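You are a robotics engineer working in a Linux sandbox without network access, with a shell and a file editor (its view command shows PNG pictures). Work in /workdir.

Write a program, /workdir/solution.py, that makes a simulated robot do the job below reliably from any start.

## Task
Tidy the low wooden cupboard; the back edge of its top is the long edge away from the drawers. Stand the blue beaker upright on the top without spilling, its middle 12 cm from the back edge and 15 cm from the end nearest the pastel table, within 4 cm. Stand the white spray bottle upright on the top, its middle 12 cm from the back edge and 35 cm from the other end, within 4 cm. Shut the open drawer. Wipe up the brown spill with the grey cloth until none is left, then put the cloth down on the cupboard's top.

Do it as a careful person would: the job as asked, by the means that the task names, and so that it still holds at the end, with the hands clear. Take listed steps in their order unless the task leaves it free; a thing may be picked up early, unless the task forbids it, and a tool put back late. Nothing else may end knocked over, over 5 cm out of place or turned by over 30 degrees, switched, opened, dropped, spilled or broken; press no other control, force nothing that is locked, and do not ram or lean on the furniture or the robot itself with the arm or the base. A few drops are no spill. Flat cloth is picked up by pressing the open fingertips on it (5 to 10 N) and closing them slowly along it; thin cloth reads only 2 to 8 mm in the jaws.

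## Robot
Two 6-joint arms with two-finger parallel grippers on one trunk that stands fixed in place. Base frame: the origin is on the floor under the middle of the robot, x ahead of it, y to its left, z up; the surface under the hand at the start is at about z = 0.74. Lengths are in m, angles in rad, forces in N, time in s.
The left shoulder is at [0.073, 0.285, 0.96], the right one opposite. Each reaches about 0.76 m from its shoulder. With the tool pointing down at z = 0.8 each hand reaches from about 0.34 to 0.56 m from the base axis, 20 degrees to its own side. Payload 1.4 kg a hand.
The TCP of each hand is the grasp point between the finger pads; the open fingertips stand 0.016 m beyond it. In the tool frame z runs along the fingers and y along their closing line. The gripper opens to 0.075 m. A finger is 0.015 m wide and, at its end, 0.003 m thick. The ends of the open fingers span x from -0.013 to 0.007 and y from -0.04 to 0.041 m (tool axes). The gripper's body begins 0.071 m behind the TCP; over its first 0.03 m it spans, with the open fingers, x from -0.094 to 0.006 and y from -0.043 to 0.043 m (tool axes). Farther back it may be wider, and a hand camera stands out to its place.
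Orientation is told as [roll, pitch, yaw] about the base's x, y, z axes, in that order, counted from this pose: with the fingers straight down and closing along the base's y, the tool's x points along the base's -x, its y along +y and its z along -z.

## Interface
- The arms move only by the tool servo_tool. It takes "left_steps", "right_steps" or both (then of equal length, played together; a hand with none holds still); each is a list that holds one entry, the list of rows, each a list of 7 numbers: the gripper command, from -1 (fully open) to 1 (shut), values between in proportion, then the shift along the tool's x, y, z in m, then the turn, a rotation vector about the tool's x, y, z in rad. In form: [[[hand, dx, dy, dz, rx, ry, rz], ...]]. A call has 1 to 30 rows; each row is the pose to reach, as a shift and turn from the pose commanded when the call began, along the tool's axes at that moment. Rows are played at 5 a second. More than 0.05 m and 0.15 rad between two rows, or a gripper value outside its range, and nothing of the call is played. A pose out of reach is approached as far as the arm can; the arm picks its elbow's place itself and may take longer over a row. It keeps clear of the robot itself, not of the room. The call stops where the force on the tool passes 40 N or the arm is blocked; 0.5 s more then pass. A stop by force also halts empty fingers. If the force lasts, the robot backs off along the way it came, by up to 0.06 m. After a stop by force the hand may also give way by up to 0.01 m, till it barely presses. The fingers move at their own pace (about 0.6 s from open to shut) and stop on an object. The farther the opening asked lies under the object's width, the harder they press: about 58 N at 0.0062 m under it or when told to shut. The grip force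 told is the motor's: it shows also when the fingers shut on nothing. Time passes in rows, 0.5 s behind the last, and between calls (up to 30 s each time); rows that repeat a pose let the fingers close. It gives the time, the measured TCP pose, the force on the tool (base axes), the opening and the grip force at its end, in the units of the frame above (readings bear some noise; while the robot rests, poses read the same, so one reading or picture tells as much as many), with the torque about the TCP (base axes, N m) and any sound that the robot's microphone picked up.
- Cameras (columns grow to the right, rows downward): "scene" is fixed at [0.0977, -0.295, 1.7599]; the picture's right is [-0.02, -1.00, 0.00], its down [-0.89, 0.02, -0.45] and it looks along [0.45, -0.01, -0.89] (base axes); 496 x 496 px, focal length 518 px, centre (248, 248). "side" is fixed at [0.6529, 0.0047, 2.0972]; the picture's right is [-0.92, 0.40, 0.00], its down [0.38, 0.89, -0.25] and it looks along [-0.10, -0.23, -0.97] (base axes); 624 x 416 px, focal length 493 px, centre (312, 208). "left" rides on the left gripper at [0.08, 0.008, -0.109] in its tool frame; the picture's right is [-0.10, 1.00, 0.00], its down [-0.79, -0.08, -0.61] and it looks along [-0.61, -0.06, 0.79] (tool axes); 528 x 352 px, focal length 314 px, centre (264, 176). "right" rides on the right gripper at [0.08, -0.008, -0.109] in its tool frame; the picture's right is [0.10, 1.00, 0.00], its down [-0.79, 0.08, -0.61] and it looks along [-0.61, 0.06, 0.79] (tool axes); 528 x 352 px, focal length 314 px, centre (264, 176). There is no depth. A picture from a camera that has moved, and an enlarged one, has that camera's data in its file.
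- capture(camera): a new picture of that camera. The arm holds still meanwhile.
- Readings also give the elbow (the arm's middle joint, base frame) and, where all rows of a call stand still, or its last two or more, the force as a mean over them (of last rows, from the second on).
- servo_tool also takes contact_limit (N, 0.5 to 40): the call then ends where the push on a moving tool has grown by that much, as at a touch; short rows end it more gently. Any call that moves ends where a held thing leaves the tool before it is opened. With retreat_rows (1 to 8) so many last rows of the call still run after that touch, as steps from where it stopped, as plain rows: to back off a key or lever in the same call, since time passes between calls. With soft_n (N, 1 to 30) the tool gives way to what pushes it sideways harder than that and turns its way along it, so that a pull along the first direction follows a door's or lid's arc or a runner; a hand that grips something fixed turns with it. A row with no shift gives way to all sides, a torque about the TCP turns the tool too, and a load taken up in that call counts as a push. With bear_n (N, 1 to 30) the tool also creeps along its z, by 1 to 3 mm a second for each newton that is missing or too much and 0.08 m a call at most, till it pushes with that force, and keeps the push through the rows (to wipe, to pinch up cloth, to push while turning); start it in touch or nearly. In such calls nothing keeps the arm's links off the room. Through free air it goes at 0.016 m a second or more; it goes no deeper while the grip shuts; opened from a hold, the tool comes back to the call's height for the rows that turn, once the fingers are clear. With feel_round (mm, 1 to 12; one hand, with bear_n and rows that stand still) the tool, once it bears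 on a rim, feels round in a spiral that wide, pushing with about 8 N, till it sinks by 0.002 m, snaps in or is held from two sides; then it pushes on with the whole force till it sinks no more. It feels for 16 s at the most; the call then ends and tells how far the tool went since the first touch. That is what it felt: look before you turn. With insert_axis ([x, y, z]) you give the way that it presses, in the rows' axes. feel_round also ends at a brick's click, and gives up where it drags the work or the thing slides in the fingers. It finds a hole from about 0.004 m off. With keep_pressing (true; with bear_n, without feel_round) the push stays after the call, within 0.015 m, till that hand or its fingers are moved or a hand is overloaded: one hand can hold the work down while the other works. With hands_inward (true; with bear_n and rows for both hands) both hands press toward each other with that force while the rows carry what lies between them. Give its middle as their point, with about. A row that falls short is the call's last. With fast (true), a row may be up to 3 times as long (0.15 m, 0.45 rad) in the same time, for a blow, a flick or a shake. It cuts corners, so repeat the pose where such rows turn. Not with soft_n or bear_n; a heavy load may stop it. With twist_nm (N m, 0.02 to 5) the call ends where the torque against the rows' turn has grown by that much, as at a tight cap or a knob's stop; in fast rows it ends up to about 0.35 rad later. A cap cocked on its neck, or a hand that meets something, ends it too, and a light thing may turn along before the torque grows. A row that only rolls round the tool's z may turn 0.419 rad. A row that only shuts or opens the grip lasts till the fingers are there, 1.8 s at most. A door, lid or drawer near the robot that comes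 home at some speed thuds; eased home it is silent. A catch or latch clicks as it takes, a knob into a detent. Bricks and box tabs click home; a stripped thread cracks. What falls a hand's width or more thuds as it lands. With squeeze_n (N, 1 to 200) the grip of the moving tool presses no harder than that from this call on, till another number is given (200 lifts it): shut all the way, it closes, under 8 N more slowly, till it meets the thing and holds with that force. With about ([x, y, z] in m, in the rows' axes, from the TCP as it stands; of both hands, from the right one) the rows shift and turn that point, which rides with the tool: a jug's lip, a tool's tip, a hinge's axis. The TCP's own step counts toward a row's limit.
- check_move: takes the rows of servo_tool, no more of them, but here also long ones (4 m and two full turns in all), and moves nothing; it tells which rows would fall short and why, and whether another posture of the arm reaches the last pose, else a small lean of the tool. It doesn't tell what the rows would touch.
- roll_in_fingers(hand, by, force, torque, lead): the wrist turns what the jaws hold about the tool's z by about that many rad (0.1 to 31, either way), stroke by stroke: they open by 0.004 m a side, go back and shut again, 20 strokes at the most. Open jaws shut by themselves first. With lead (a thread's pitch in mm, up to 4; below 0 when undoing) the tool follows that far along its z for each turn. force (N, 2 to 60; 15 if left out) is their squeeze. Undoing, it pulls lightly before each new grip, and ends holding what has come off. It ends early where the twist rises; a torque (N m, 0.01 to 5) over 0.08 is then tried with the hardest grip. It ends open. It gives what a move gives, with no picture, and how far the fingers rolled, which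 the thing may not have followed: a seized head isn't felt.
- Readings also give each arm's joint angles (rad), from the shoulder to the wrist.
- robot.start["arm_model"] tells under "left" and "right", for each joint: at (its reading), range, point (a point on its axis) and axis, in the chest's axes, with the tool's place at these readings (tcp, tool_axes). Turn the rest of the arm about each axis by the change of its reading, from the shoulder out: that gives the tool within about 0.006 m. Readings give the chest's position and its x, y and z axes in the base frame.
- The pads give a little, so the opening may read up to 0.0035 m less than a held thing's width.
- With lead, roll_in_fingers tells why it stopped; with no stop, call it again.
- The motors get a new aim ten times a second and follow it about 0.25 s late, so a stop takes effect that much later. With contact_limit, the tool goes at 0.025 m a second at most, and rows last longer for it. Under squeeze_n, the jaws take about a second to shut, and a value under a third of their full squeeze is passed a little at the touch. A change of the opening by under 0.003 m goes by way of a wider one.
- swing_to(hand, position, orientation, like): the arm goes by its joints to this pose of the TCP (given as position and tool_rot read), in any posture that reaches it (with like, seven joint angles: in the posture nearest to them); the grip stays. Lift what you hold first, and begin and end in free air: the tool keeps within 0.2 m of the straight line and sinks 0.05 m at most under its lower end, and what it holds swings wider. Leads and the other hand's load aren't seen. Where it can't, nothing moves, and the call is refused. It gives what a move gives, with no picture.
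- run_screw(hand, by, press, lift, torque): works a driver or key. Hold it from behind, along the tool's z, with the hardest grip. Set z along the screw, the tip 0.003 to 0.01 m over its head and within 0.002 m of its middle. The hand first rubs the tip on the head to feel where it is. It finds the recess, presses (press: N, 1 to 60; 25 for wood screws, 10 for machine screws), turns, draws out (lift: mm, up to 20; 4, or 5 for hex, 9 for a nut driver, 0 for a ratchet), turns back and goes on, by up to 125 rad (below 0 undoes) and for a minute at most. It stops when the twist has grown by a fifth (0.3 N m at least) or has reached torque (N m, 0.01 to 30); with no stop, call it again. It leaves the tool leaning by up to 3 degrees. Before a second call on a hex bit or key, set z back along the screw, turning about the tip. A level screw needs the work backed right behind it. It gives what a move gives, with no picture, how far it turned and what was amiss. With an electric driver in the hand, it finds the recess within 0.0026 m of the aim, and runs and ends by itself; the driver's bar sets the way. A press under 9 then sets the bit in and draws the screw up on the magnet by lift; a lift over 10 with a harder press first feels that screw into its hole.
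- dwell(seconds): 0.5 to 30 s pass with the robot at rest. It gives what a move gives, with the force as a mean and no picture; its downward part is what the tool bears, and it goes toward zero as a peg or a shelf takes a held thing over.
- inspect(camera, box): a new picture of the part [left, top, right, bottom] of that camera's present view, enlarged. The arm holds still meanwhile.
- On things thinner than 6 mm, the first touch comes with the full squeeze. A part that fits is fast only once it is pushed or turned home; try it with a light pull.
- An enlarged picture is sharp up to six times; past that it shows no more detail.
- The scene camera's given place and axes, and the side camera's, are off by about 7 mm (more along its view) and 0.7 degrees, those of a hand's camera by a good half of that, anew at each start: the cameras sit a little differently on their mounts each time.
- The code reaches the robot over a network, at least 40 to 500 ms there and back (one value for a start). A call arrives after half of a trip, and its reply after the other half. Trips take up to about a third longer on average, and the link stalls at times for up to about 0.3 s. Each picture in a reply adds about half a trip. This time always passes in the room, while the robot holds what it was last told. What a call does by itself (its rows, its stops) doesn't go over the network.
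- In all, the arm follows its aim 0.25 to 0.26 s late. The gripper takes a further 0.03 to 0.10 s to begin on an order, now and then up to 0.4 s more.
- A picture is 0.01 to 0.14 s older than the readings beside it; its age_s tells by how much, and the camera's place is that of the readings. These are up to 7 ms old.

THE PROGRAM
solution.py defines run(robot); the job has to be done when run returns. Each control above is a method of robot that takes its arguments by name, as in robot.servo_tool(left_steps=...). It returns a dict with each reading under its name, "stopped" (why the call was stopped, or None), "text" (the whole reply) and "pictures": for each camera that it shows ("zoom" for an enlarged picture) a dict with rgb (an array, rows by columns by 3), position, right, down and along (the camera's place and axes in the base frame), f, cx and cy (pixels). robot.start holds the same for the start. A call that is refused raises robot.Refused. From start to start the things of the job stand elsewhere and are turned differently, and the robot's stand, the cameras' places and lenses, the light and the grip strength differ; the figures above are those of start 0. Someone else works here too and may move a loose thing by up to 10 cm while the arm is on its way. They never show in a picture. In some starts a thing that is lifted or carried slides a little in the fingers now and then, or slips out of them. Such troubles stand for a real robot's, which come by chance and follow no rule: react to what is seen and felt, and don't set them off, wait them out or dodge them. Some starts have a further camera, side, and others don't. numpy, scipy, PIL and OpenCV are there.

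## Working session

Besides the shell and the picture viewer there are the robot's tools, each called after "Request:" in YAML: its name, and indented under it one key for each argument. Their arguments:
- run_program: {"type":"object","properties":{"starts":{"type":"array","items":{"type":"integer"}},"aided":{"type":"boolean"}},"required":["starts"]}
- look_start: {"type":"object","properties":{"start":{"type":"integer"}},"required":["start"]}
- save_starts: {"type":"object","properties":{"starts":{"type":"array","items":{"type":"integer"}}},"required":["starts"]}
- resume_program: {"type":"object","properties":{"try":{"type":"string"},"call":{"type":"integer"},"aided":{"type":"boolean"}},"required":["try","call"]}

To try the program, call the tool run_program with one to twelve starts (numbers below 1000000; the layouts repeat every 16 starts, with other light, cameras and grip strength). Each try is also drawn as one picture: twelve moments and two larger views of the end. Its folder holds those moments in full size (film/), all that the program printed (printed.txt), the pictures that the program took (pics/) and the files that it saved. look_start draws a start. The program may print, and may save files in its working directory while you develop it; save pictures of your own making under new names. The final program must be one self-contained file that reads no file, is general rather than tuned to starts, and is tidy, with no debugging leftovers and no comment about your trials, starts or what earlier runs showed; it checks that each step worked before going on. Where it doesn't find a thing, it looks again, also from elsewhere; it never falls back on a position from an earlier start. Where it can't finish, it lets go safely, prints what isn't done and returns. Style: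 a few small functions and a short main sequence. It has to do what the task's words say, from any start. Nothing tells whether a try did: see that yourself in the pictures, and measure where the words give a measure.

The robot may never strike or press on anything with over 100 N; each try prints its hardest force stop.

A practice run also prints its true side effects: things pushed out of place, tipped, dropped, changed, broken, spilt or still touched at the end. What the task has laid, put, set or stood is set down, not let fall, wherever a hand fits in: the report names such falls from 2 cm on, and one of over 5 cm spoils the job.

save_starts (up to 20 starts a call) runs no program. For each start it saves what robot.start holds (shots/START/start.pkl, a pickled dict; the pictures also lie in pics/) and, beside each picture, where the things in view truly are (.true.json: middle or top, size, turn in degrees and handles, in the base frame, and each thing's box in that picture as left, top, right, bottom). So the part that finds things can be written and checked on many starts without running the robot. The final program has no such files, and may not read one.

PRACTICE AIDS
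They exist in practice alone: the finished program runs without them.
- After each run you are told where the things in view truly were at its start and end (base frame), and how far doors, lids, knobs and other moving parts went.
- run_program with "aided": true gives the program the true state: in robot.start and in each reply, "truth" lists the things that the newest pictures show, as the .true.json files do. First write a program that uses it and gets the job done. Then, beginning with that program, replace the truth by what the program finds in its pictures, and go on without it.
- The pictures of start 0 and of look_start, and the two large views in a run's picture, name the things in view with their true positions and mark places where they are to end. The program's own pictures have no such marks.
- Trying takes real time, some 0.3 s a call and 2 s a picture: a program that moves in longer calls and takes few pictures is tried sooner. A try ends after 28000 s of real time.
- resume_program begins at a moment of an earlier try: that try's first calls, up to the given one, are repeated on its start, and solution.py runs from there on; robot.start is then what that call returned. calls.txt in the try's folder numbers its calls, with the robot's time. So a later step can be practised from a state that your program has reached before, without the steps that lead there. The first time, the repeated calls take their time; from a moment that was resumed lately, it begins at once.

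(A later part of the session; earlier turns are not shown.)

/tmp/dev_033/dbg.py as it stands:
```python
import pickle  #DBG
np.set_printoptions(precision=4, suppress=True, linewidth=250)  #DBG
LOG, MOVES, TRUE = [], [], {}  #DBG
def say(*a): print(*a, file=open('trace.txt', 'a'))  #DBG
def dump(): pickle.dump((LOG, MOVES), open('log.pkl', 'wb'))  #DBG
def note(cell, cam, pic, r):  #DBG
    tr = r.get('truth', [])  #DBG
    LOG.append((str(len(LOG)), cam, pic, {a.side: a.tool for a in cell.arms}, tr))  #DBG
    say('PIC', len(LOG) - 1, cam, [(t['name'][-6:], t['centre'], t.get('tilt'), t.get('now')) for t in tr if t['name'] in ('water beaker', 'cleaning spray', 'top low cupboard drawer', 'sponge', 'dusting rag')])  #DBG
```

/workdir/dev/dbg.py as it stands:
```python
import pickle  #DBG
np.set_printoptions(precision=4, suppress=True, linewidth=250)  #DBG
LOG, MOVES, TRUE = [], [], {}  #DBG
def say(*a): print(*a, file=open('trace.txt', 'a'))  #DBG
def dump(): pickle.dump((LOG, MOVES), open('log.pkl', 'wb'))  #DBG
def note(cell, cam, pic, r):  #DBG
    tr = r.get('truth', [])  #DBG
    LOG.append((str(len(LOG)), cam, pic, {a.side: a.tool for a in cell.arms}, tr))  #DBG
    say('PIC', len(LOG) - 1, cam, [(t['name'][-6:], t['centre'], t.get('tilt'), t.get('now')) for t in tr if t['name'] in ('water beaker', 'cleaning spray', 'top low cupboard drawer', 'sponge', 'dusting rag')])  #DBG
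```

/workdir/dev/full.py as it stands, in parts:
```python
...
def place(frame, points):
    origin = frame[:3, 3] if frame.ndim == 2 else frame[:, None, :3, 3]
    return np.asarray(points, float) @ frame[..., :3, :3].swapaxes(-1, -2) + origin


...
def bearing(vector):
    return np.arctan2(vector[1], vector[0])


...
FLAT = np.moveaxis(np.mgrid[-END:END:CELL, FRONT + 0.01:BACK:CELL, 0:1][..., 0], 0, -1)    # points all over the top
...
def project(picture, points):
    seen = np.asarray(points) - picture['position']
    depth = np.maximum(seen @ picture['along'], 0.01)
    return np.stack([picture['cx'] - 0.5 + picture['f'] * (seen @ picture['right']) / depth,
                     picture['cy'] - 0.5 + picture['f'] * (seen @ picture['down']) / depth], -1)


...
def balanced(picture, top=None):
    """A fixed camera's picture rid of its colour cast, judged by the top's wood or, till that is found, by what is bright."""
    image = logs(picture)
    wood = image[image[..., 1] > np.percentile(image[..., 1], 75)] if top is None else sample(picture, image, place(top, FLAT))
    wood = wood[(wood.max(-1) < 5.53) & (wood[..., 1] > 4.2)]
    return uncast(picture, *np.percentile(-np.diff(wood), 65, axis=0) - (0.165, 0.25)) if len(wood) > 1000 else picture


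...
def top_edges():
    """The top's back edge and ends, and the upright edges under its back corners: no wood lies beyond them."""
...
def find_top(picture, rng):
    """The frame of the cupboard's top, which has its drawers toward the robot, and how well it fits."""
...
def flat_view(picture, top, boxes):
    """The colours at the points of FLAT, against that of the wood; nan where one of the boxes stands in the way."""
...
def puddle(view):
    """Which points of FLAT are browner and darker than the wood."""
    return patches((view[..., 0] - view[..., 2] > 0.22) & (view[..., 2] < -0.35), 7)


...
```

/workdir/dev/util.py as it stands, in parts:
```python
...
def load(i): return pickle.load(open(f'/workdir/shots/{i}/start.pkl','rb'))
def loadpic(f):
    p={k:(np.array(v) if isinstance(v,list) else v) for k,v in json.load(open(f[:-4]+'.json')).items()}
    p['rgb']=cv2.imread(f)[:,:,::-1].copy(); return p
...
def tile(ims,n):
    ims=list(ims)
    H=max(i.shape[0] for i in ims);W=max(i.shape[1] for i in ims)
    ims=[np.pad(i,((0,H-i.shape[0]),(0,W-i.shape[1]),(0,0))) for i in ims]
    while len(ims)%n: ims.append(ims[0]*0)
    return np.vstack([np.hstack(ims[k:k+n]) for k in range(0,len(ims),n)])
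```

```bash
cd /workdir/dev; cat p5_steps.py; cat build.sh; cat mk_z.py t_z2.py
```

```text
# ---------------------------------------------------------------- standing the beaker and the bottle

def rim_pinch(frame, yaw, tilt, wall, _):
    """Tool poses that pinch the beaker's left or right wall at the rim, and how good they are."""
    depth = np.minimum(0.024, 0.05 / np.tan(tilt))
    tip = np.column_stack([np.minimum(0.031 * tilt - 0.018, 0.011), np.copysign(0.043, wall), 0.13 - depth, np.ones(len(yaw))])
    tips = (pose(frame[:3, 3], yaw) @ tip[..., None])[:, :3, 0]
    return tip_at(tips, yaw, tilt), -0.02 * (tilt - 0.45) ** 2


def shoulder_grip(frame, yaw, tilt, depth, height):
    """Level tool poses that grip the bottle under its head, and how good they are: its flat sides hold best."""
    turn = yaw - bearing(frame[:3, 0])
    long, wide = (np.interp(height, BODY[:, 0], BODY[:, k]) for k in (1, 2))
    half = np.hypot(long * np.sin(turn), wide * np.cos(turn))
    tangent = np.abs((long ** 2 - wide ** 2) * np.sin(turn) * np.cos(turn)) / half
    tools = tip_at(frame[:3, 3] + depth[:, None] * heading(yaw) + height[:, None] * UP, yaw, tilt)
    x, y, z = (place(np.linalg.inv(tools) @ frame, np.vstack([TRIGGER, HEEL])) - TIP).transpose(2, 0, 1)
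    head = np.max([half[:, None] - np.abs(y), z, (1.05 * z - x - 0.015) / 1.45], 0).min(1)
    margins, askew = np.minimum([OPEN / 2 - half, depth - tangent, head], 0.014), np.sin(turn) ** 2
    return tools, 2 * margins.min(0) + margins.mean(0) - 0.03 * askew - 0.05 * askew ** 2 - 0.1 * (tilt - 1.62) ** 2


# low and high bound what poses takes after the yaw; far, near and away are the hand's stand-offs (see backed).
Grasp = namedtuple('Grasp', 'poses low high height weight gaps release far near away goal')
GRASPS = {'beaker': Grasp(rim_pinch, low=(0.1, -1, 0), high=(1.35, 1, 0), height=0.12, weight=4.5,
                          gaps=(0.0015, 0.027), release=OPEN,
                          far=(0, 0.13), near=(0.025, 0.04), away=(0.07, 0), goal=(END - 0.15, BACK - 0.12, 0)),
          'bottle': Grasp(shoulder_grip, low=(1.45, 0.006, 0.135), high=(1.8, 0.02, 0.166), height=0.16, weight=10.0,
                          gaps=(0.022, 0.062), release=0.024,
                          far=(0, 0.135), near=(0, 0.075), away=(0, 0.08, 0.2), goal=(0.35 - END, BACK - 0.12, 0))}
Carry = namedtuple('Carry', 'value arm choice way')
LIFT = 0.025


def backed(tools, up, back, dip=0.0):
    """Poses raised and drawn back; dipping the fingers spares the wrist."""
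    return shifted(tools, up * UP - back * tools[..., :3, 2]) @ tool_pose((0, 0, 0), 0.0, np.pi - dip)


def detour(cell, name, shift):
    """The shift half way along a carry that keeps a thing clear of the others."""
    for bow in (0, 0.04, -0.04, 0.08, -0.08):
        half = shift / 2 + bow * cell.top[:3, 1]
        line = cell.things[name][:3, 3] + np.vstack([np.linspace(0 * half, half, 8), np.linspace(half, shift, 8)])
        if clearance(np.column_stack([line + LIFT * UP, np.full(16, 0.055)]), cell.boxes(name)) > 0:
            return half
    return shift / 2


def plan_carry(arm, name, frame, like=None):
    """The best way to look at a thing, take it, carry it to its goal and leave it."""
    cell, grasp, side, start = arm.cell, GRASPS[name], arm.side, frame[:3, 3]
    shift = place(cell.top, grasp.goal) - cell.things[name][:3, 3]
    half, obstacles = detour(cell, name, shift), arm.obstacles(name)
    first, last = bearing(start - SHOULDER[side]), bearing(start + shift - SHOULDER[side])
    axis = start - arm.offset / 2             # the thing truly stands between where scene and hand show it

    def ways(p):
        take, quality = grasp.poses(frame, first + p[:, 0], *p[:, 3:].T)
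        turn, short = last + p[:, 1] - first - p[:, 0], p[:, 2:3] * heading(last)
        over, leave = (pose(axis + by - part * short, part * turn) @ shifted(take, -axis)
                       for by, part in ((half, 0.5), (shift, 1)))
        way = [backed(take, *grasp.far), backed(take, *grasp.near), take,
               *shifted(np.array([take, over, leave]), LIFT * UP), leave, backed(leave, *grasp.away)]
        return np.stack(way, 1), quality

    def value(p):
        way, quality = ways(p)
        postures = inverse(side, way[:, 3:6])
        loaded = slack(postures + give(side, postures, (grasp.weight + 1) * UP)).reshape(len(p), -1).min(1)
        elbow = postures[:, 2].reshape(len(p), -1).min(1)
        return (np.minimum(way_room(side, way, OPEN, obstacles), 0.03) + quality - 0.3 * np.maximum(0.03 - loaded, 0)
                - 0.15 * np.maximum(0.85 - elbow, 0) ** 2 - 0.01 * (p[:, :2] ** 2).sum(1) - 20 * p[:, 2] ** 2)

    low, high = np.array([(-0.9, -0.9, 0, *grasp.low), (0.9, 0.9, 0.015, *grasp.high)])
    if like is not None:
        low, high = np.clip([like - 0.2 * (high - low), like + 0.2 * (high - low)], low, high)
    worth, choice = best(value, low, high, cell.rng, 250, 10)
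    way = ways(choice[None])[0]  #DBG
    say('plan', name, side, round(worth, 4), choice, 'turn', round(np.degrees(first + choice[0] - bearing(frame[:3, 0])) % 360), 'room', way_room(side, way, OPEN, obstacles), 'elbow', inverse(side, way)[:, 2].round(2))  #DBG
    return Carry(worth, arm, choice, ways(choice[None])[0][0])


def feasible(*plans):
    plan = max(plans, key=lambda each: each.value)
    if plan.value < -0.3:
        raise Trouble('out of reach')
    return plan


def approach(cell, name):
    """Bring the better hand close to a thing, till its camera shows it where expected; the plan from there on."""
    plan = feasible(*(plan_carry(arm, name, shifted(cell.things[name], arm.offset)) for arm in cell.arms))
    arm = plan.arm
    arm.travel(inverse(arm.side, plan.way[0])[0])
    for look in range(4):
        expected, far = shifted(cell.things[name], arm.offset), plan.way[0]
        frame = sight(arm, name, 0.025 if look else 0.055)
        if apart(frame, expected) > 0.065:
            break
        plan = feasible(plan_carry(arm, name, frame, plan.choice))
        if look and apart(frame, expected) < 0.015:
            return plan
        arm.move(far, plan.way[0])
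        arm.settle(plan.way[1])
    raise Trouble(f'the {name} has been moved')


def check_hold(arm, name, least, most):
    if not least < arm.reading('finger_gap') < most:
        raise Trouble(f'the {name} is not in the fingers')


def carry(arm, name, way):
    """Lift, carry and set down in one call: the loaded arm hangs so far under its aim that at a halt it counts as blocked."""
    taken, lifted, halfway, over, goal = way
    bear, gaps = GRASPS[name].weight * UP, GRASPS[name].gaps
    check_hold(arm, name, *gaps)
    arm.stroke(taken, (lifted, bear, 6), (halfway, bear, 8), (over, bear, 8), (goal, 0 * UP, 8))
    check_hold(arm, name, *gaps)


def let_go(arm, name, planned):
    """Open the fingers and draw back to the planned height; if the thing has slipped out, rise instead and look for it."""
    grasp = GRASPS[name]
    arm.relax()
    gap, away = arm.reading('finger_gap'), backed(arm.tool, *grasp.away)
    arm.grip(min(gap + grasp.release, OPEN))
    if gap > grasp.gaps[0]:
        arm.move(shifted(away, (planned - away)[2, 3] * UP), step=0.012)
    else:
        arm.move(shifted(away, 0.04 * UP), step=0.012)
        spot(arm.cell, arm.cell.picture('scene'), name)


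def stand(cell, name):
    """Carry a thing low over the top to its goal."""
    plan = approach(cell, name)
    arm = plan.arm
    arm.settle(plan.way[1])
    arm.settle(plan.way[2], step=0.012)
    cell.picture(arm.side)  #DBG
    held = np.linalg.inv(arm.tool) @ cell.things[name]
    try:
        arm.grip(0)
        carry(arm, name, plan.way[2:-1])
    finally:
        cell.picture(arm.side); cell.picture('scene')  #DBG
        carried = arm.tool @ held
        cell.things[name] = pose((*carried[:2, 3], TOP), bearing(carried[:3, 0]))
        let_go(arm, name, plan.way[-1])


def stands(cell, name, within):
    frame = find(cell, name, partial(spot, name=name))
    say('OFF', name, local(cell.top, frame[:3, 3]) - GRASPS[name].goal)  #DBG
    return apart(frame, cell.top @ pose(GRASPS[name].goal)) < within


# ---------------------------------------------------------------- shutting the drawer

Push = namedtuple('Push', 'value arm way')


def plan_push(arm, span):
    """The best way for the shut fingers to push the drawer home, at a point within this span of its front."""
    cell, side, inward = arm.cell, arm.side, arm.cell.top[:3, 1]
    top = shifted(cell.top, arm.offset / 2 - 0.007 * cell.pushes * UP)
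    gaps = cell.drawer * np.array([1, 1, 0.5, 0]) + [0.06, 0, 0, 0]

    def ways(p):
        tools = []
        for gap in gaps:
            yaw, tilt, roll = (p[:, 5:] + gap / gaps[0] * (p[:, 2:5] - p[:, 5:])).T
            tip = place(top, np.column_stack([p[:, 0], np.full(len(p), FRONT - gap), p[:, 1] - TOP]))
            tool = tool_pose(tip, bearing(inward) + yaw, tilt, roll)
            tools.append(shifted(tool, -TIP[2] * tool[:, :3, 2]))
        return np.stack(tools, 1)

    def value(p):
        way = ways(p)
        room = np.min([way_room(side, way[:, k:k + 1], 0, furniture(top, min(gap, cell.drawer)), fingers=False)
                       for k, gap in enumerate(gaps)], 0)
        postures = inverse(side, way[:, 1:])
        loaded = postures + give(side, postures, 22 * inward)
        bend = np.linalg.norm(forward(side, loaded)[0][:, :3, 2] - way[:, 1:, :3, 2].reshape(-1, 3), axis=1)
        flaws = (0.1 * np.maximum(0.8 - postures[:, 2], 0) ** 2 + 0.2 * np.maximum(-slack(loaded), 0)
                 + 0.2 * np.maximum(0.1 - slack(postures), 0) + 0.1 * np.maximum(bend - 0.3, 0)
                 + 0.03 * ramp(hardness(side, postures, inward), 1100, 3000))
        return (np.minimum(room, 0.03) - 2 * cramped(side, way, 0, TRUNK, 0.02) - flaws.reshape(len(p), -1).max(1)
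                - 0.15 * (p[:, 1] - 0.44) - 0.004 * ((p[:, 2:5] - p[:, 5:]) ** 2).sum(1))

    low, high = (span[0], 0.42, *(-1.2, 0, -2.5) * 2), (span[1], 0.46, *(1.2, 1.5, 2.5) * 2)
    worth, choice = best(value, low, high, cell.rng, 400, 16)
    q = inverse(side, ways(choice[None])); say('plan push', side, round(worth, 4), choice, 'hard', hardness(side, q, inward).round(), 'elbow', q[:, 2].round(2), 'slack', slack(q).round(2), 'bend', np.linalg.norm(forward(side, q + give(side, q, 22 * inward))[0][:, :3, 2] - forward(side, q)[0][:, :3, 2], axis=1).round(2), 'trunk', way_room(side, ways(choice[None]), 0, TRUNK).round(3), 'room', [way_room(side, ways(choice[None])[:, k:k + 1], 0, furniture(top, min(gap, cell.drawer)), fingers=False).round(3)[0].item() for k, gap in enumerate(gaps)])  #DBG
    return Push(worth, arm, ways(choice[None])[0])


def shut_drawer(cell):
    plan = feasible(*(plan_push(arm, span) for arm in cell.arms for span in ((-0.36, 0), (0, 0.36))))
    arm, inward = plan.arm, cell.top[:3, 1]
    arm.travel(inverse(arm.side, plan.way[0])[0], 0)
    arm.settle(plan.way[0])
    cell.pushes += 1
    try:
        cell.latched = arm.press(through(*plan.way, shifted(plan.way[-1], 0.04 * inward)), inward, 28)
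    finally:
        arm.relax()
        arm.move(*[tool for tool in plan.way[:0:-1] if (arm.tool - tool)[:3, 3] @ inward > 0.01], plan.way[0])


def drawer_is_shut(cell):
    """Whether the catch has clicked and the drawer does not show as open."""
    if cell.pushes:
        share, unseen = (0.3, 0) if cell.latched else (0.18, 0.02)
        cell.drawer = drawer_gap(cell.picture('scene'), cell.top, share) or unseen
    else:
        cell.drawer = find(cell, 'open drawer', lambda _, picture: drawer_gap(picture, cell.top))
    return not cell.drawer


# ---------------------------------------------------------------- wiping

Wipe = namedtuple('Wipe', 'value arm pinch rest rub')


def see_cloth(cell, picture):
    """How far each point of FLAT lies inside the cloth, if the picture shows it."""
    depth = cloth_depth(open_view(cell, picture))
    say('cloth', depth.max(), FLAT[np.unravel_index(depth.argmax(), depth.shape)])  #DBG
    if depth.max() > 0.025:
        return depth


def see_spill(cell, picture):
    """Which points of FLAT the spill covers, if the picture shows it."""
    count, labels, sizes, _ = cv2.connectedComponentsWithStats(np.uint8(puddle(open_view(cell, picture))))
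    if count > 1:
        return labels == 1 + sizes[1:, cv2.CC_STAT_AREA].argmax()


def wood_at(cell, points):
    """How much these points of the top look like bare wood now."""
    picture = cell.picture('scene')
    return sample(picture, colours(picture)['wood'], place(cell.top, points[::4, None]))


def plan_wipe(arm, middle, radius, corners):
    """The best tool poses to pinch the cloth near its middle, to put it back, and to rub between the corners."""
    cell, side = arm.cell, arm.side
    obstacles, standing = arm.obstacles(), arm.as_read(cell.boxes('sponge'))
    spots, corners = (place(cell.top, points) + arm.offset / 2 for points in ([middle, cell.cloth_place], corners))

    def ways(p):
        holds = [(at + p[:, :1] * heading(p[:, 1]), bearing(at - SHOULDER[side]) + p[:, 2], p[:, 3]) for at in spots]
        rubs = [(corner, bearing(corners.mean(0) - SHOULDER[side]) + p[:, 4], p[:, 5]) for corner in corners]
        midways = [[(one + other) / 2 for one, other in zip(hold, rubs[0])] for hold in holds]
        return np.stack([tip_at(*stop) for stop in holds + rubs + midways], 1)

    def value(p):
        way = ways(p)
        stations = np.concatenate([shifted(way[:, :2], 0.07 * UP), shifted(way, 0.02 * UP)], 1)
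        crowding = (cramped(side, stations, OPEN, obstacles, 0.015) + 2 * cramped(side, way, OPEN, TRUNK, 0.035)
                    + 0.7 * cramped(side, way, OPEN, standing, 0.07))
        postures = inverse(side, way)
        flaws = (0.05 * np.maximum(0.9 - postures[:, 2], 0) ** 2
                 + 0.3 * np.maximum(0.03 - slack(postures + give(side, postures, -9 * UP)), 0))
        return (-crowding - flaws.reshape(len(p), -1).max(1)
                - (p[:, 2:] - (0, 0.15, 0, 0.15)) ** 2 @ (0.004, 0.02, 0.004, 0.02) - p[:, 0] ** 2)

    worth, choice = best(value, (0, -4, -1.7, 0, -1.7, -0.2), (max(radius - 0.055, 0), 4, 1.7, 1.1, 1.7, 1), cell.rng, 250, 10)
    say('plan wipe', side, round(worth, 4), choice, 'trunk', way_room(side, ways(choice[None]).reshape(-1, 1, 4, 4), OPEN, TRUNK).min().round(3), 'standing', way_room(side, ways(choice[None]).reshape(-1, 1, 4, 4), OPEN, standing).round(3), 'slack', slack(inverse(side, ways(choice[None]))).round(2), 'elbow', inverse(side, ways(choice[None]))[:, 2].round(2))  #DBG
    return Wipe(worth, arm, *ways(choice[None])[0, :3])


def touch_down(arm, tool, force):
    """Go down onto the top near this pose and press on it; the pose reached."""
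    arm.settle(shifted(tool, 0.035 * UP), 0.006)
    arm.press(between(shifted(tool, 0.035 * UP), shifted(tool, -0.05 * UP)), -UP, force)
    return shifted(tool, (arm.tool - tool)[2, 3] * UP)


def pinch_cloth(arm, tool):
    """Press the open fingertips on the cloth and close them slowly along it; the pose in which they did."""
    tool = touch_down(arm, tool, 3)
    arm.stroke(tool, (tool, -8 * UP, 4), (tool, -8 * UP, 22), (tool, 0 * UP, 3), force=-4 * UP,
               gaps=np.interp(np.arange(29), (6, 22), (OPEN, 0)))
    arm.grip(0)
    return tool


def raster(corners):
    """Points that zigzag over the rectangle of these corners, first one way and then the other."""
    points = []
    for first, second, third, fourth in (corners, corners[[2, 1, 0, 3]]):
        lanes = int(np.linalg.norm(fourth - first) / 0.03) + 2
        for lane, ends in enumerate(zip(np.linspace(first, fourth, lanes), np.linspace(second, third, lanes))):
            points += ends[::-1] if lane % 2 else ends
    return np.array(points)


def reach_cloth(cell, corners):
    """Bring the better hand over the cloth; the plan from there on."""
    depth = find(cell, 'cloth', see_cloth)
    middle = FLAT[depth > 0.9 * depth.max()].mean(0)
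    if cell.cloth_place is None:
        away = middle - corners.mean(0)
        cell.cloth_place = np.clip(corners.mean(0) + away * max(0.26 / np.linalg.norm(away), 1),
                                   (0.15 - END, FRONT + 0.14, 0), (END - 0.15, BACK - 0.14, 0))
    plan = feasible(*(plan_wipe(arm, middle, depth.max(), corners) for arm in cell.arms))
    before = wood_at(cell, FLAT[depth > 0.02])
    plan.arm.travel(inverse(plan.arm.side, shifted(plan.pinch, 0.07 * UP))[0])
    bared = wood_at(cell, FLAT[depth > 0.02]) - before > 0.7
    say('bare', bared.mean())  #DBG
    if bared.mean() > 0.1:
        raise Trouble('the cloth has been moved')
    return plan


def wipe(cell):
    """Rub the cloth over all that is left of the spill, and put it back."""
    middle, half = (cell.stains.min(0) + cell.stains.max(0)) / 2, np.maximum(np.ptp(cell.stains, axis=0) / 2 + 0.02, 0.03)
    corners = middle + half * np.array([(-1, -1, 0), (1, -1, 0), (1, 1, 0), (-1, 1, 0)])
    plan = reach_cloth(cell, corners)
    arm, high = plan.arm, 0.05 * UP
    try:
        level = (pinch_cloth(arm, plan.pinch) - plan.pinch)[2, 3] * UP
        check_hold(arm, 'cloth', 0.0015, OPEN)
        arm.move(shifted(arm.tool, high), shifted(plan.rub, level + high))
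        rub = touch_down(arm, shifted(plan.rub, level), 0)
        for point in raster(corners)[1:]:
            check_hold(arm, 'cloth', 0.0015, OPEN)
            arm.rub(shifted(rub, cell.top[:3, :3] @ (point - corners[0])), 5)
        arm.relax()
        arm.move(shifted(arm.tool, high), *shifted(np.array([plan.rub, plan.rest]), level + high))
        arm.settle(shifted(plan.rest, level + 0.012 * UP), 0.006, 0.01)
    finally:
        arm.relax()
        arm.grip(OPEN)
        arm.move(shifted(arm.tool, 0.07 * UP))


def is_clean(cell):
    """Whether bare wood shows where the spill was, and the cloth lies on the top."""
    if cell.spill is None:
        cell.spill = find(cell, 'spill', see_spill)
        cell.stains = FLAT[cell.spill]
        return False
    view = flat_view(close_up(cell, place(cell.top, FLAT[grown(cell.spill, 0.09)])), cell.top, cell.boxes())
    cell.stains = FLAT[stains(view) & grown(cell.spill, 0.03) | (cloth_depth(view) > 0) & cell.spill]
    say('stains', len(cell.stains), cell.stains.mean(0) if len(cell.stains) else '')  #DBG
    return not len(cell.stains) and find(cell, 'cloth', see_cloth).any()


# ---------------------------------------------------------------- the job

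def placing(name, within):
    return f'stand the {name} at its place', partial(stands, name=name, within=within), partial(stand, name=name)


# A step is (title, check, action); at the end the standing things are checked once more.
STEPS = (placing('beaker', 0.027), placing('bottle', 0.027),
         ('shut the drawer', drawer_is_shut, shut_drawer),
         ('wipe up the spill and put the cloth down', is_clean, wipe),
         placing('beaker', 0.032), placing('bottle', 0.032))


def achieve(cell, check, action=None, tries=6):
    """Act until a look with both arms out of the way shows the step done."""
    for left in range(tries, -1, -1):
        try:
            park(cell)
            if check(cell):
                return True
            if left:
                spot_all(cell, cell.picture('scene'))
                action(cell)
        except (Trouble, cell.robot.Refused) as trouble:
            print('Trouble:', trouble)
            say('TROUBLE', trouble)  #DBG
        finally:  #DBG
            dump()  #DBG
    return False


def run(robot):
    cell = Cell(robot)
    survey(cell, robot.start['pictures']['scene'])
    if not achieve(cell, sees_cupboard, tries=0):
        print('Not done: the whole job')
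        return
    done = {}
    for title, check, action in STEPS:
        say('STEP', title)  #DBG
        done[title] = achieve(cell, check, action)
    for title in done:
        print('Done:' if done[title] else 'Not done:', title)
cd /workdir/dev
cat p1_model.py p2_arm.py p3_see.py p4_look.py p5_steps.py > full.py
if [ "$1" = final ]; then grep -v '#DBG' full.py | cat -s > /dev/null; python - <<'PY'
import re
s=''.join(l for l in open('full.py') if '#DBG' not in l)
s=re.sub(r'\n{4,}','\n\n\n',s)
open('../solution.py','w').write(s)
PY
else cat full.py dbg.py $1 > ../solution.py; fi
import sys,pickle,glob,os,numpy as np
exec(open('full.py').read()); exec(open('dbg.py').read())
from util import loadpic
say=lambda *a:None
rng=np.random.default_rng(0)
D=pickle.load(open('zooms.pkl','rb')) if os.path.exists('zooms.pkl') else {}
for f in sorted(sum([glob.glob(f'/workdir/runs/{r}_start*') for r in sys.argv[1:]],[])):
    k=f.split('/')[-1]
    if k in D: continue
    zs=sorted(glob.glob(f+'/pics/*zoom.png'))
    if not zs: continue
    sc=[p for p in sorted(glob.glob(f+'/pics/*scene.png'))]
    p=loadpic(sc[1]); top,_=find_top(balanced(p),rng)
    v=flat_view(p,top,[])
    c,l,s,_=cv2.connectedComponentsWithStats(np.uint8(puddle(v)))
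    cand=[i for i in range(1,c) if abs(FLAT[l==i][:,0].mean())<0.06 and abs(FLAT[l==i][:,1].mean()+0.13)<0.04]
    sp=l==max(cand,key=lambda i:s[i,4])
    D[k]=(top,sp,zs); print(k,len(zs),sp.sum(),flush=True)
pickle.dump(D,open('zooms.pkl','wb'))
import sys,pickle,numpy as np
exec(open('full.py').read()); exec(open('dbg.py').read())
from util import loadpic,tile
D=pickle.load(open('zooms.pkl','rb'))
ims=[]
for k in D:
    if k[:3] not in sys.argv[1:]: continue
    top,sp,zs=D[k]
    for z in zs:
        p=loadpic(z); v=flat_view(p,top,[])
        st=stains(v)&grown(sp,0.03)
        i,j=np.int32(np.argwhere(sp).mean(0))
        # fine rectified, contrast raised
        P=FLAT[i,j]+np.moveaxis(np.mgrid[-0.14:0.14:0.0007,0.11:-0.10:-0.0007,0:1][...,0],0,-1).swapaxes(0,1)
        im=cv2.remap(p['rgb'][:,:,::-1].copy(),np.float32(project(p,place(top,P))),None,cv2.INTER_CUBIC)
        L=np.log(np.float32(im)+8); L=L-blur(L,25)
        im=np.uint8(np.clip(128+400*L,0,255))
        for m,c in ((sp,(0,255,0)),(st,(0,0,255))):
            M=cv2.remap(np.uint8(m),np.float32((P[...,1]-FLAT[0,0,1])/CELL),np.float32((P[...,0]+END)/CELL),cv2.INTER_NEAREST)
            cs,_=cv2.findContours(cv2.dilate(M,np.ones((9,9))),cv2.RETR_LIST,cv2.CHAIN_APPROX_NONE)
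            for cc in cs:
                for q in cc[::4,0]: im[q[1],q[0]]=c
        cv2.putText(im,f'{k} {st.sum()}',(2,14),0,0.5,(0,255,255),1); ims.append(im)
cv2.imwrite('v.png',tile(ims,5))
```

```bash
cd /workdir/runs/059_start449; ls pics | grep png; grep -n 'STEP\|stains\|cloth\|plan wipe\|aligned\|TROUBLE\|OFF\|bare' trace.txt | cut -c1-220; cat printed.txt | tail
```

```text
000_left.png
000_right.png
000_scene.png
000_side.png
004_scene.png
005_scene.png
006_scene.png
007_scene.png
010_scene.png
011_left.png
016_scene.png
017_left.png
022_left.png
026_left.png
027_scene.png
033_scene.png
034_scene.png
035_scene.png
038_scene.png
039_left.png
045_scene.png
046_left.png
050_left.png
054_left.png
055_scene.png
061_scene.png
062_scene.png
063_scene.png
098_scene.png
099_scene.png
100_scene.png
101_scene.png
102_scene.png
104_scene.png
171_zoom.png
172_scene.png
173_scene.png
174_scene.png
13:aligned 0.49 [-0.  0.  0.] 0.006
14:STEP stand the beaker at its place
17:OFF beaker [-0.193   0.0588  0.    ]
52:OFF beaker [-0.0062  0.0093 -0.    ]
53:STEP stand the bottle at its place
56:OFF bottle [-0.2838  0.0613 -0.    ]
91:OFF bottle [-0.0094  0.0031  0.    ]
92:STEP shut the drawer
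134:STEP wipe up the spill and put the cloth down
141:cloth 0.112500004 [-0.2775 -0.0795  0.    ]
142:plan wipe left -0.0064 [ 0.0103 -0.1144  0.2312  0.2371  0.658   0.3889] trunk 0.035 standing [0.104 0.104 0.172 0.201 0.122 0.07  0.105 0.105] slack [0.85 0.85 0.4  0.81 1.12 0.78 0.53 0.53] elbow [2.1  2.1  2.55 2.
143:plan wipe right -4.6561 [ 0.0001 -1.8781  0.0019  0.2487  0.0084  0.2494] trunk -1.2 standing [-1.2 -1.2 -1.2 -1.2 -1.2 -1.2 -1.2 -1.2] slack [-0.2 -0.2 -0.2 -0.2 -0.2 -0.2 -0.2 -0.2] elbow [0.24 0.24 0.24 0.24 0.24 
147:bare 0.0
209:stains 0 
211:cloth 0.051 [-0.2415 -0.078   0.    ]
212:STEP stand the beaker at its place
215:OFF beaker [-0.0063  0.0093 -0.    ]
216:STEP stand the bottle at its place
219:OFF bottle [-0.0094  0.0032  0.    ]
Done: stand the beaker at its place
Done: stand the bottle at its place
Done: shut the drawer
Done: wipe up the spill and put the cloth down
```

```bash
cd /workdir/dev; export OMP_NUM_THREADS=1; cat > t_449.py <<'E'
import sys,pickle,glob,os,numpy as np
exec(open('full.py').read()); exec(open('dbg.py').read())
from util import loadpic,tile
say=lambda *a:None
rng=np.random.default_rng(0)
f='/workdir/runs/059_start449/pics/'
ims=[]
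for n in ('004_scene','100_scene','172_scene'):
    p=loadpic(f+n+'.png'); top,m=find_top(balanced(p),rng); print(n,top[:3,3],np.degrees(bearing(top[:3,0])),m)
    v=flat_view(balanced(p,top),top,[])
    pm=puddle(v)
    im=cv2.resize(p['rgb'][:,:,::-1].copy(),None,fx=1.3,fy=1.3)
    for q in project(p,place(top,FLAT[pm][::25])): cv2.circle(im,tuple(np.int32((q+0.5)*1.3)),0,(0,255,0),-1)
    for q in project(p,place(top,top_edges()['wood'][:,0])): cv2.circle(im,tuple(np.int32((q+0.5)*1.3)),1,(0,0,255),-1)
    ims.append(im)
cv2.imwrite('v.png',tile(ims,3))
E
python t_449.py
```

```text
004_scene [0.5054 0.434  0.74  ] -44.19816442146324 0.5247036053240299
100_scene [0.5053 0.434  0.74  ] -44.259956414524936 0.5597226828336715
172_scene [0.5054 0.4339 0.74  ] -44.25158642781789 0.5568006709218025
```

View /workdir/dev/v.png

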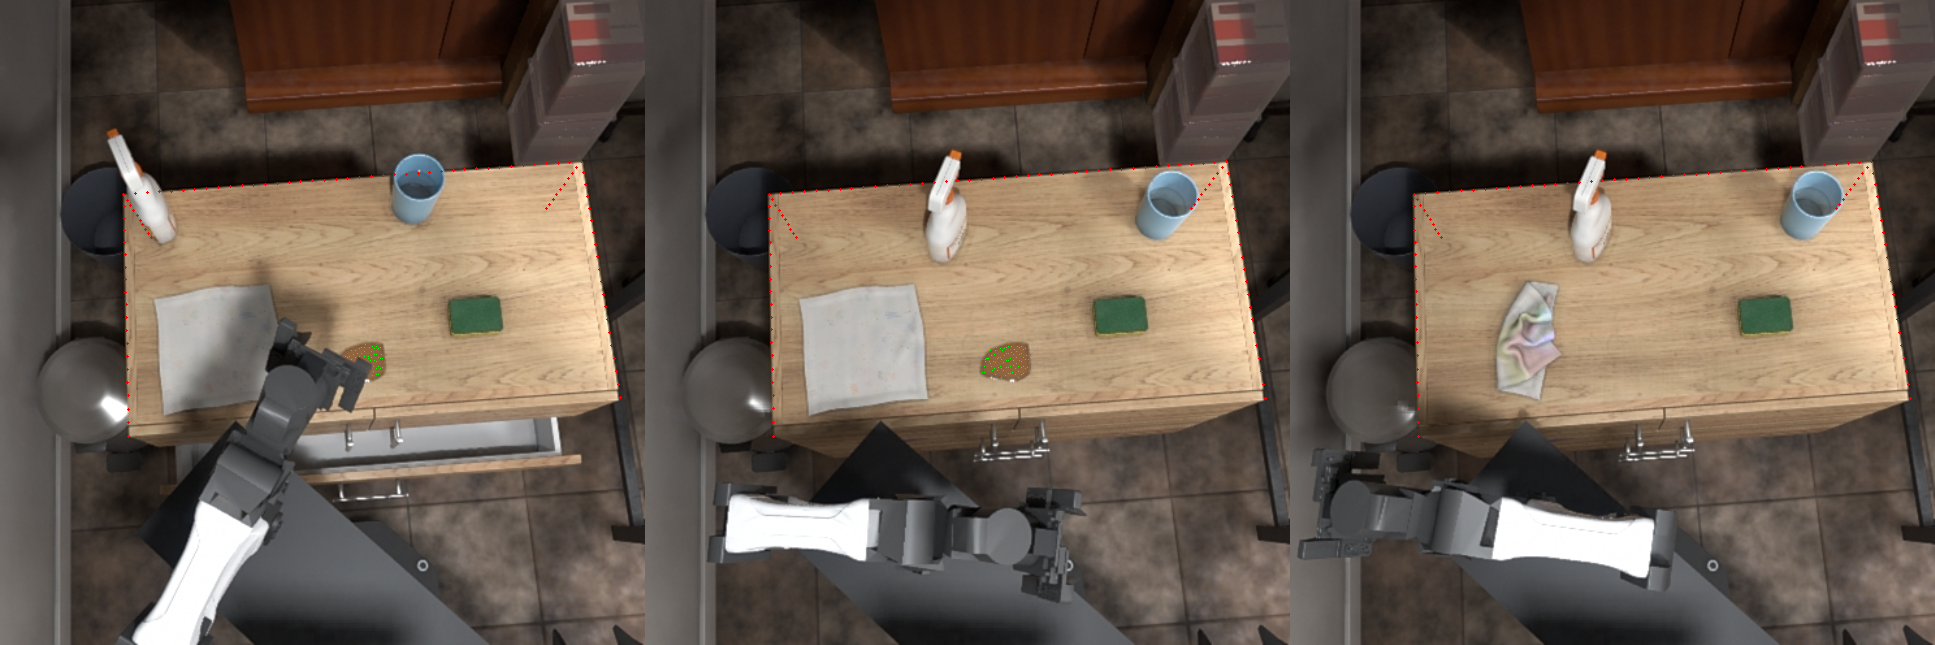

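```bash
cd /workdir/runs/059_start449; head -20 trace.txt | cut -c1-260; head -8 calls.txt | cut -c1-200; cd /workdir/dev; export OMP_NUM_THREADS=1; cat > t_449.py <<'E'
import sys,pickle,glob,os,numpy as np
exec(open('full.py').read()); exec(open('dbg.py').read())
from util import loadpic,tile
say=lambda *a:None
f='/workdir/runs/059_start449/pics/'
ims=[]
for n,seed in (('000_scene',0),('000_scene',1),('000_scene',2)):
    rng=np.random.default_rng(seed)
    p=loadpic(f+n+'.png'); top,m=find_top(balanced(p),rng); print(n,top[:3,3],np.degrees(bearing(top[:3,0])),m)
    im=cv2.resize(p['rgb'][:,:,::-1].copy(),None,fx=1.3,fy=1.3)
    for q in project(p,place(top,top_edges()['wood'][:,0])): cv2.circle(im,tuple(np.int32((q+0.5)*1.3)),1,(0,0,255),-1)
    ims.append(im)
cv2.imwrite('v.png',tile(ims,3))
E
python t_449.py
```

```text
drawer edge 0.36482084 0.104
spot beaker 0.41 [ 0.108   0.1736 -0.    ]
spot bottle 0.32 [-0.3855  0.1771  0.    ]
spot sponge 0.45 [ 0.1992 -0.0636  0.    ]
    l 12 t 7.9 [0.3074, 0.3505, 1.148] err [-1.  0.  1.] F [0.3, 2.0, 0.2] gap 0.0749 q [ 0.2  -0.75  1.99  0.76  0.01  0.  ] lag [-5.  1. -9. 11.  7.  3.]   
    r 14 t 11.4 [0.2371, -0.1189, 1.148] err [ 0. -1.  1.] F [-0.2, 2.2, 1.6] gap 0.075 q [ 0.8  -0.74  1.98  0.77 -0.01  0.  ] lag [  1.  10. -16.  16.  -5.   0.]   
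PIC 0 scene []
drawer edge 0.43104312 0.104
spot beaker 0.41 [ 0.1078  0.174  -0.    ]
spot bottle 0.33 [-0.3856  0.1771  0.    ]
spot sponge 0.44 [ 0.1992 -0.0633 -0.    ]
PIC 1 scene []
aligned 0.49 [-0.  0.  0.] 0.006
STEP stand the beaker at its place
PIC 2 scene []
spot beaker 0.41 [0.107  0.1738 0.    ]
OFF beaker [-0.193   0.0588  0.    ]
PIC 3 scene []
spot beaker 0.41 [0.1071 0.1738 0.    ]
spot bottle 0.33 [-0.3838  0.1761 -0.    ]
1 7.9 s servo_tool
2 11.4 s servo_tool
3 11.5 s capture
4 16.5 s capture
5 16.9 s capture
6 17.8 s capture
7 26.9 s servo_tool
8 27.0 s capture
000_scene [0.5055 0.4341 0.74  ] -44.20490446365628 0.5202591881155968
000_scene [0.5054 0.434  0.74  ] -44.22793402725437 0.5201205958425998
000_scene [0.5056 0.434  0.74  ] -44.2633284289223 0.5201613301038742
```

View /workdir/dev/v.png

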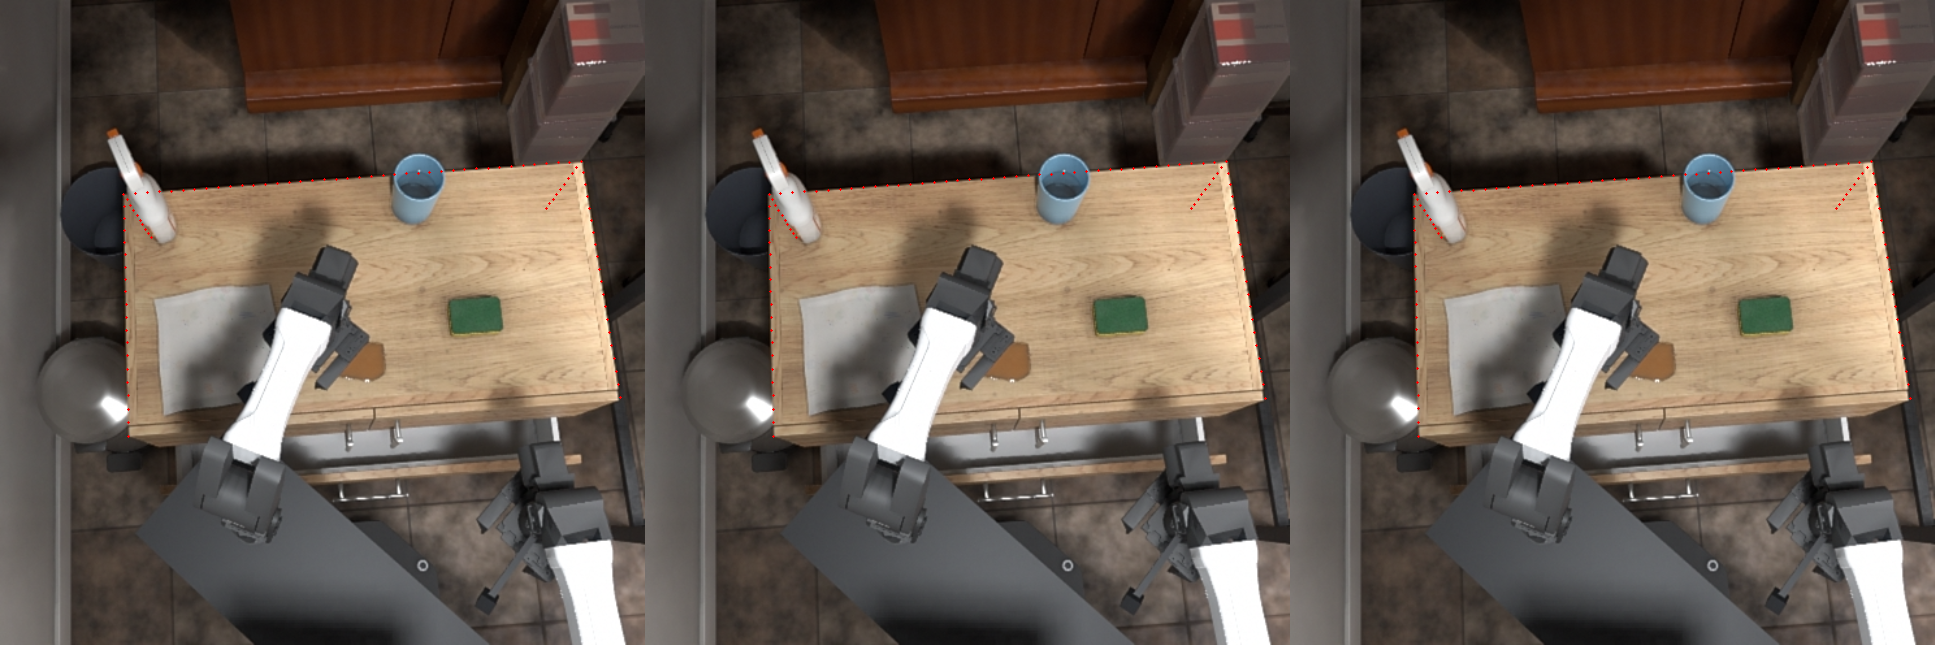

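```bash
cd /workdir/dev; export OMP_NUM_THREADS=1; cat > t_hid.py <<'E'
import sys,pickle,glob,os,numpy as np
exec(open('full.py').read()); exec(open('dbg.py').read())
from util import loadpic,tile
say=lambda *a:None
D=pickle.load(open('zooms.pkl','rb'))
out=[]
for k,(top,sp,zs) in D.items():
    if k[:3]<'050': continue
    f='/workdir/runs/'+k
    sc=[p for p in sorted(glob.glob(f+'/pics/*scene.png')) if p<zs[0]]
    near=(np.abs(FLAT[...,0])<0.12)&(np.abs(FLAT[...,1]+0.13)<0.09)
    n=[int((puddle(flat_view(loadpic(p),top,[]))&near).sum()) for p in sc[-8:]]
    out.append((n[-5]/max(n),k,n))
for o in sorted(out)[:10]: print(o)
print(len(out), sorted(o[2][-5] for o in out))
E
python t_hid.py
```

```text
(0.8739456419868791, '056_start311', [2134, 2104, 1871, 1865, 1859, 1864, 1878, 1867])
(0.9057843996494304, '058_start999', [2282, 2282, 2062, 2067, 2066, 2066, 2069, 2058])
(0.9130048823790502, '059_start999', [2252, 2253, 2063, 2057, 2069, 2055, 2070, 2040])
(0.9338135974786133, '057_start417', [2221, 2218, 2070, 2074, 2071, 2068, 2073, 2041])
(0.9371152154793315, '059_start455', [2267, 2274, 2127, 2131, 2128, 2128, 2128, 2095])
(0.9708258527827648, '056_start308', [2163, 2168, 2165, 2163, 2164, 2166, 2154, 2228])
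(0.9738126941855304, '058_start2014', [2202, 2197, 2193, 2194, 2187, 2196, 2190, 2253])
(0.9743699273814609, '058_start415', [2280, 2277, 2270, 2281, 2277, 2281, 2271, 2341])
(0.9789428448646326, '057_start415', [2269, 2265, 2276, 2278, 2278, 2275, 2271, 2327])
(0.981057268722467, '058_start429', [2219, 2215, 2231, 2227, 2223, 2223, 2218, 2270])
46 [1865, 1906, 1956, 1978, 1995, 2001, 2045, 2054, 2057, 2067, 2070, 2071, 2074, 2075, 2076, 2091, 2110, 2124, 2131, 2132, 2134, 2138, 2154, 2158, 2163, 2164, 2165, 2166, 2175, 2176, 2176, 2194, 2201, 2211, 2213, 2217, 2218, 2222, 2227, 2238, 2242, 2244, 2247, 2278, 2281, 2283]
```

```bash
cd /workdir/dev; bash build.sh final; cd ..; python -m py_compile solution.py && echo ok; grep -n 'DBG\|say(\|pickle\|open(\|note(\|dump(' solution.py; awk 'length>130' solution.py | wc -l; wc -l solution.py; python -m pyflakes solution.py 2>&1 | head; cp solution.py dev/final_060.py; ls runs | sed 's/.*start//' | sort -n | uniq | awk '$1>=500 && $1<=900'; ls shots | awk '$1>=500 && $1<=900'
```

```text
ok
0
1241 solution.py
python3.13: No module named pyflakes
```

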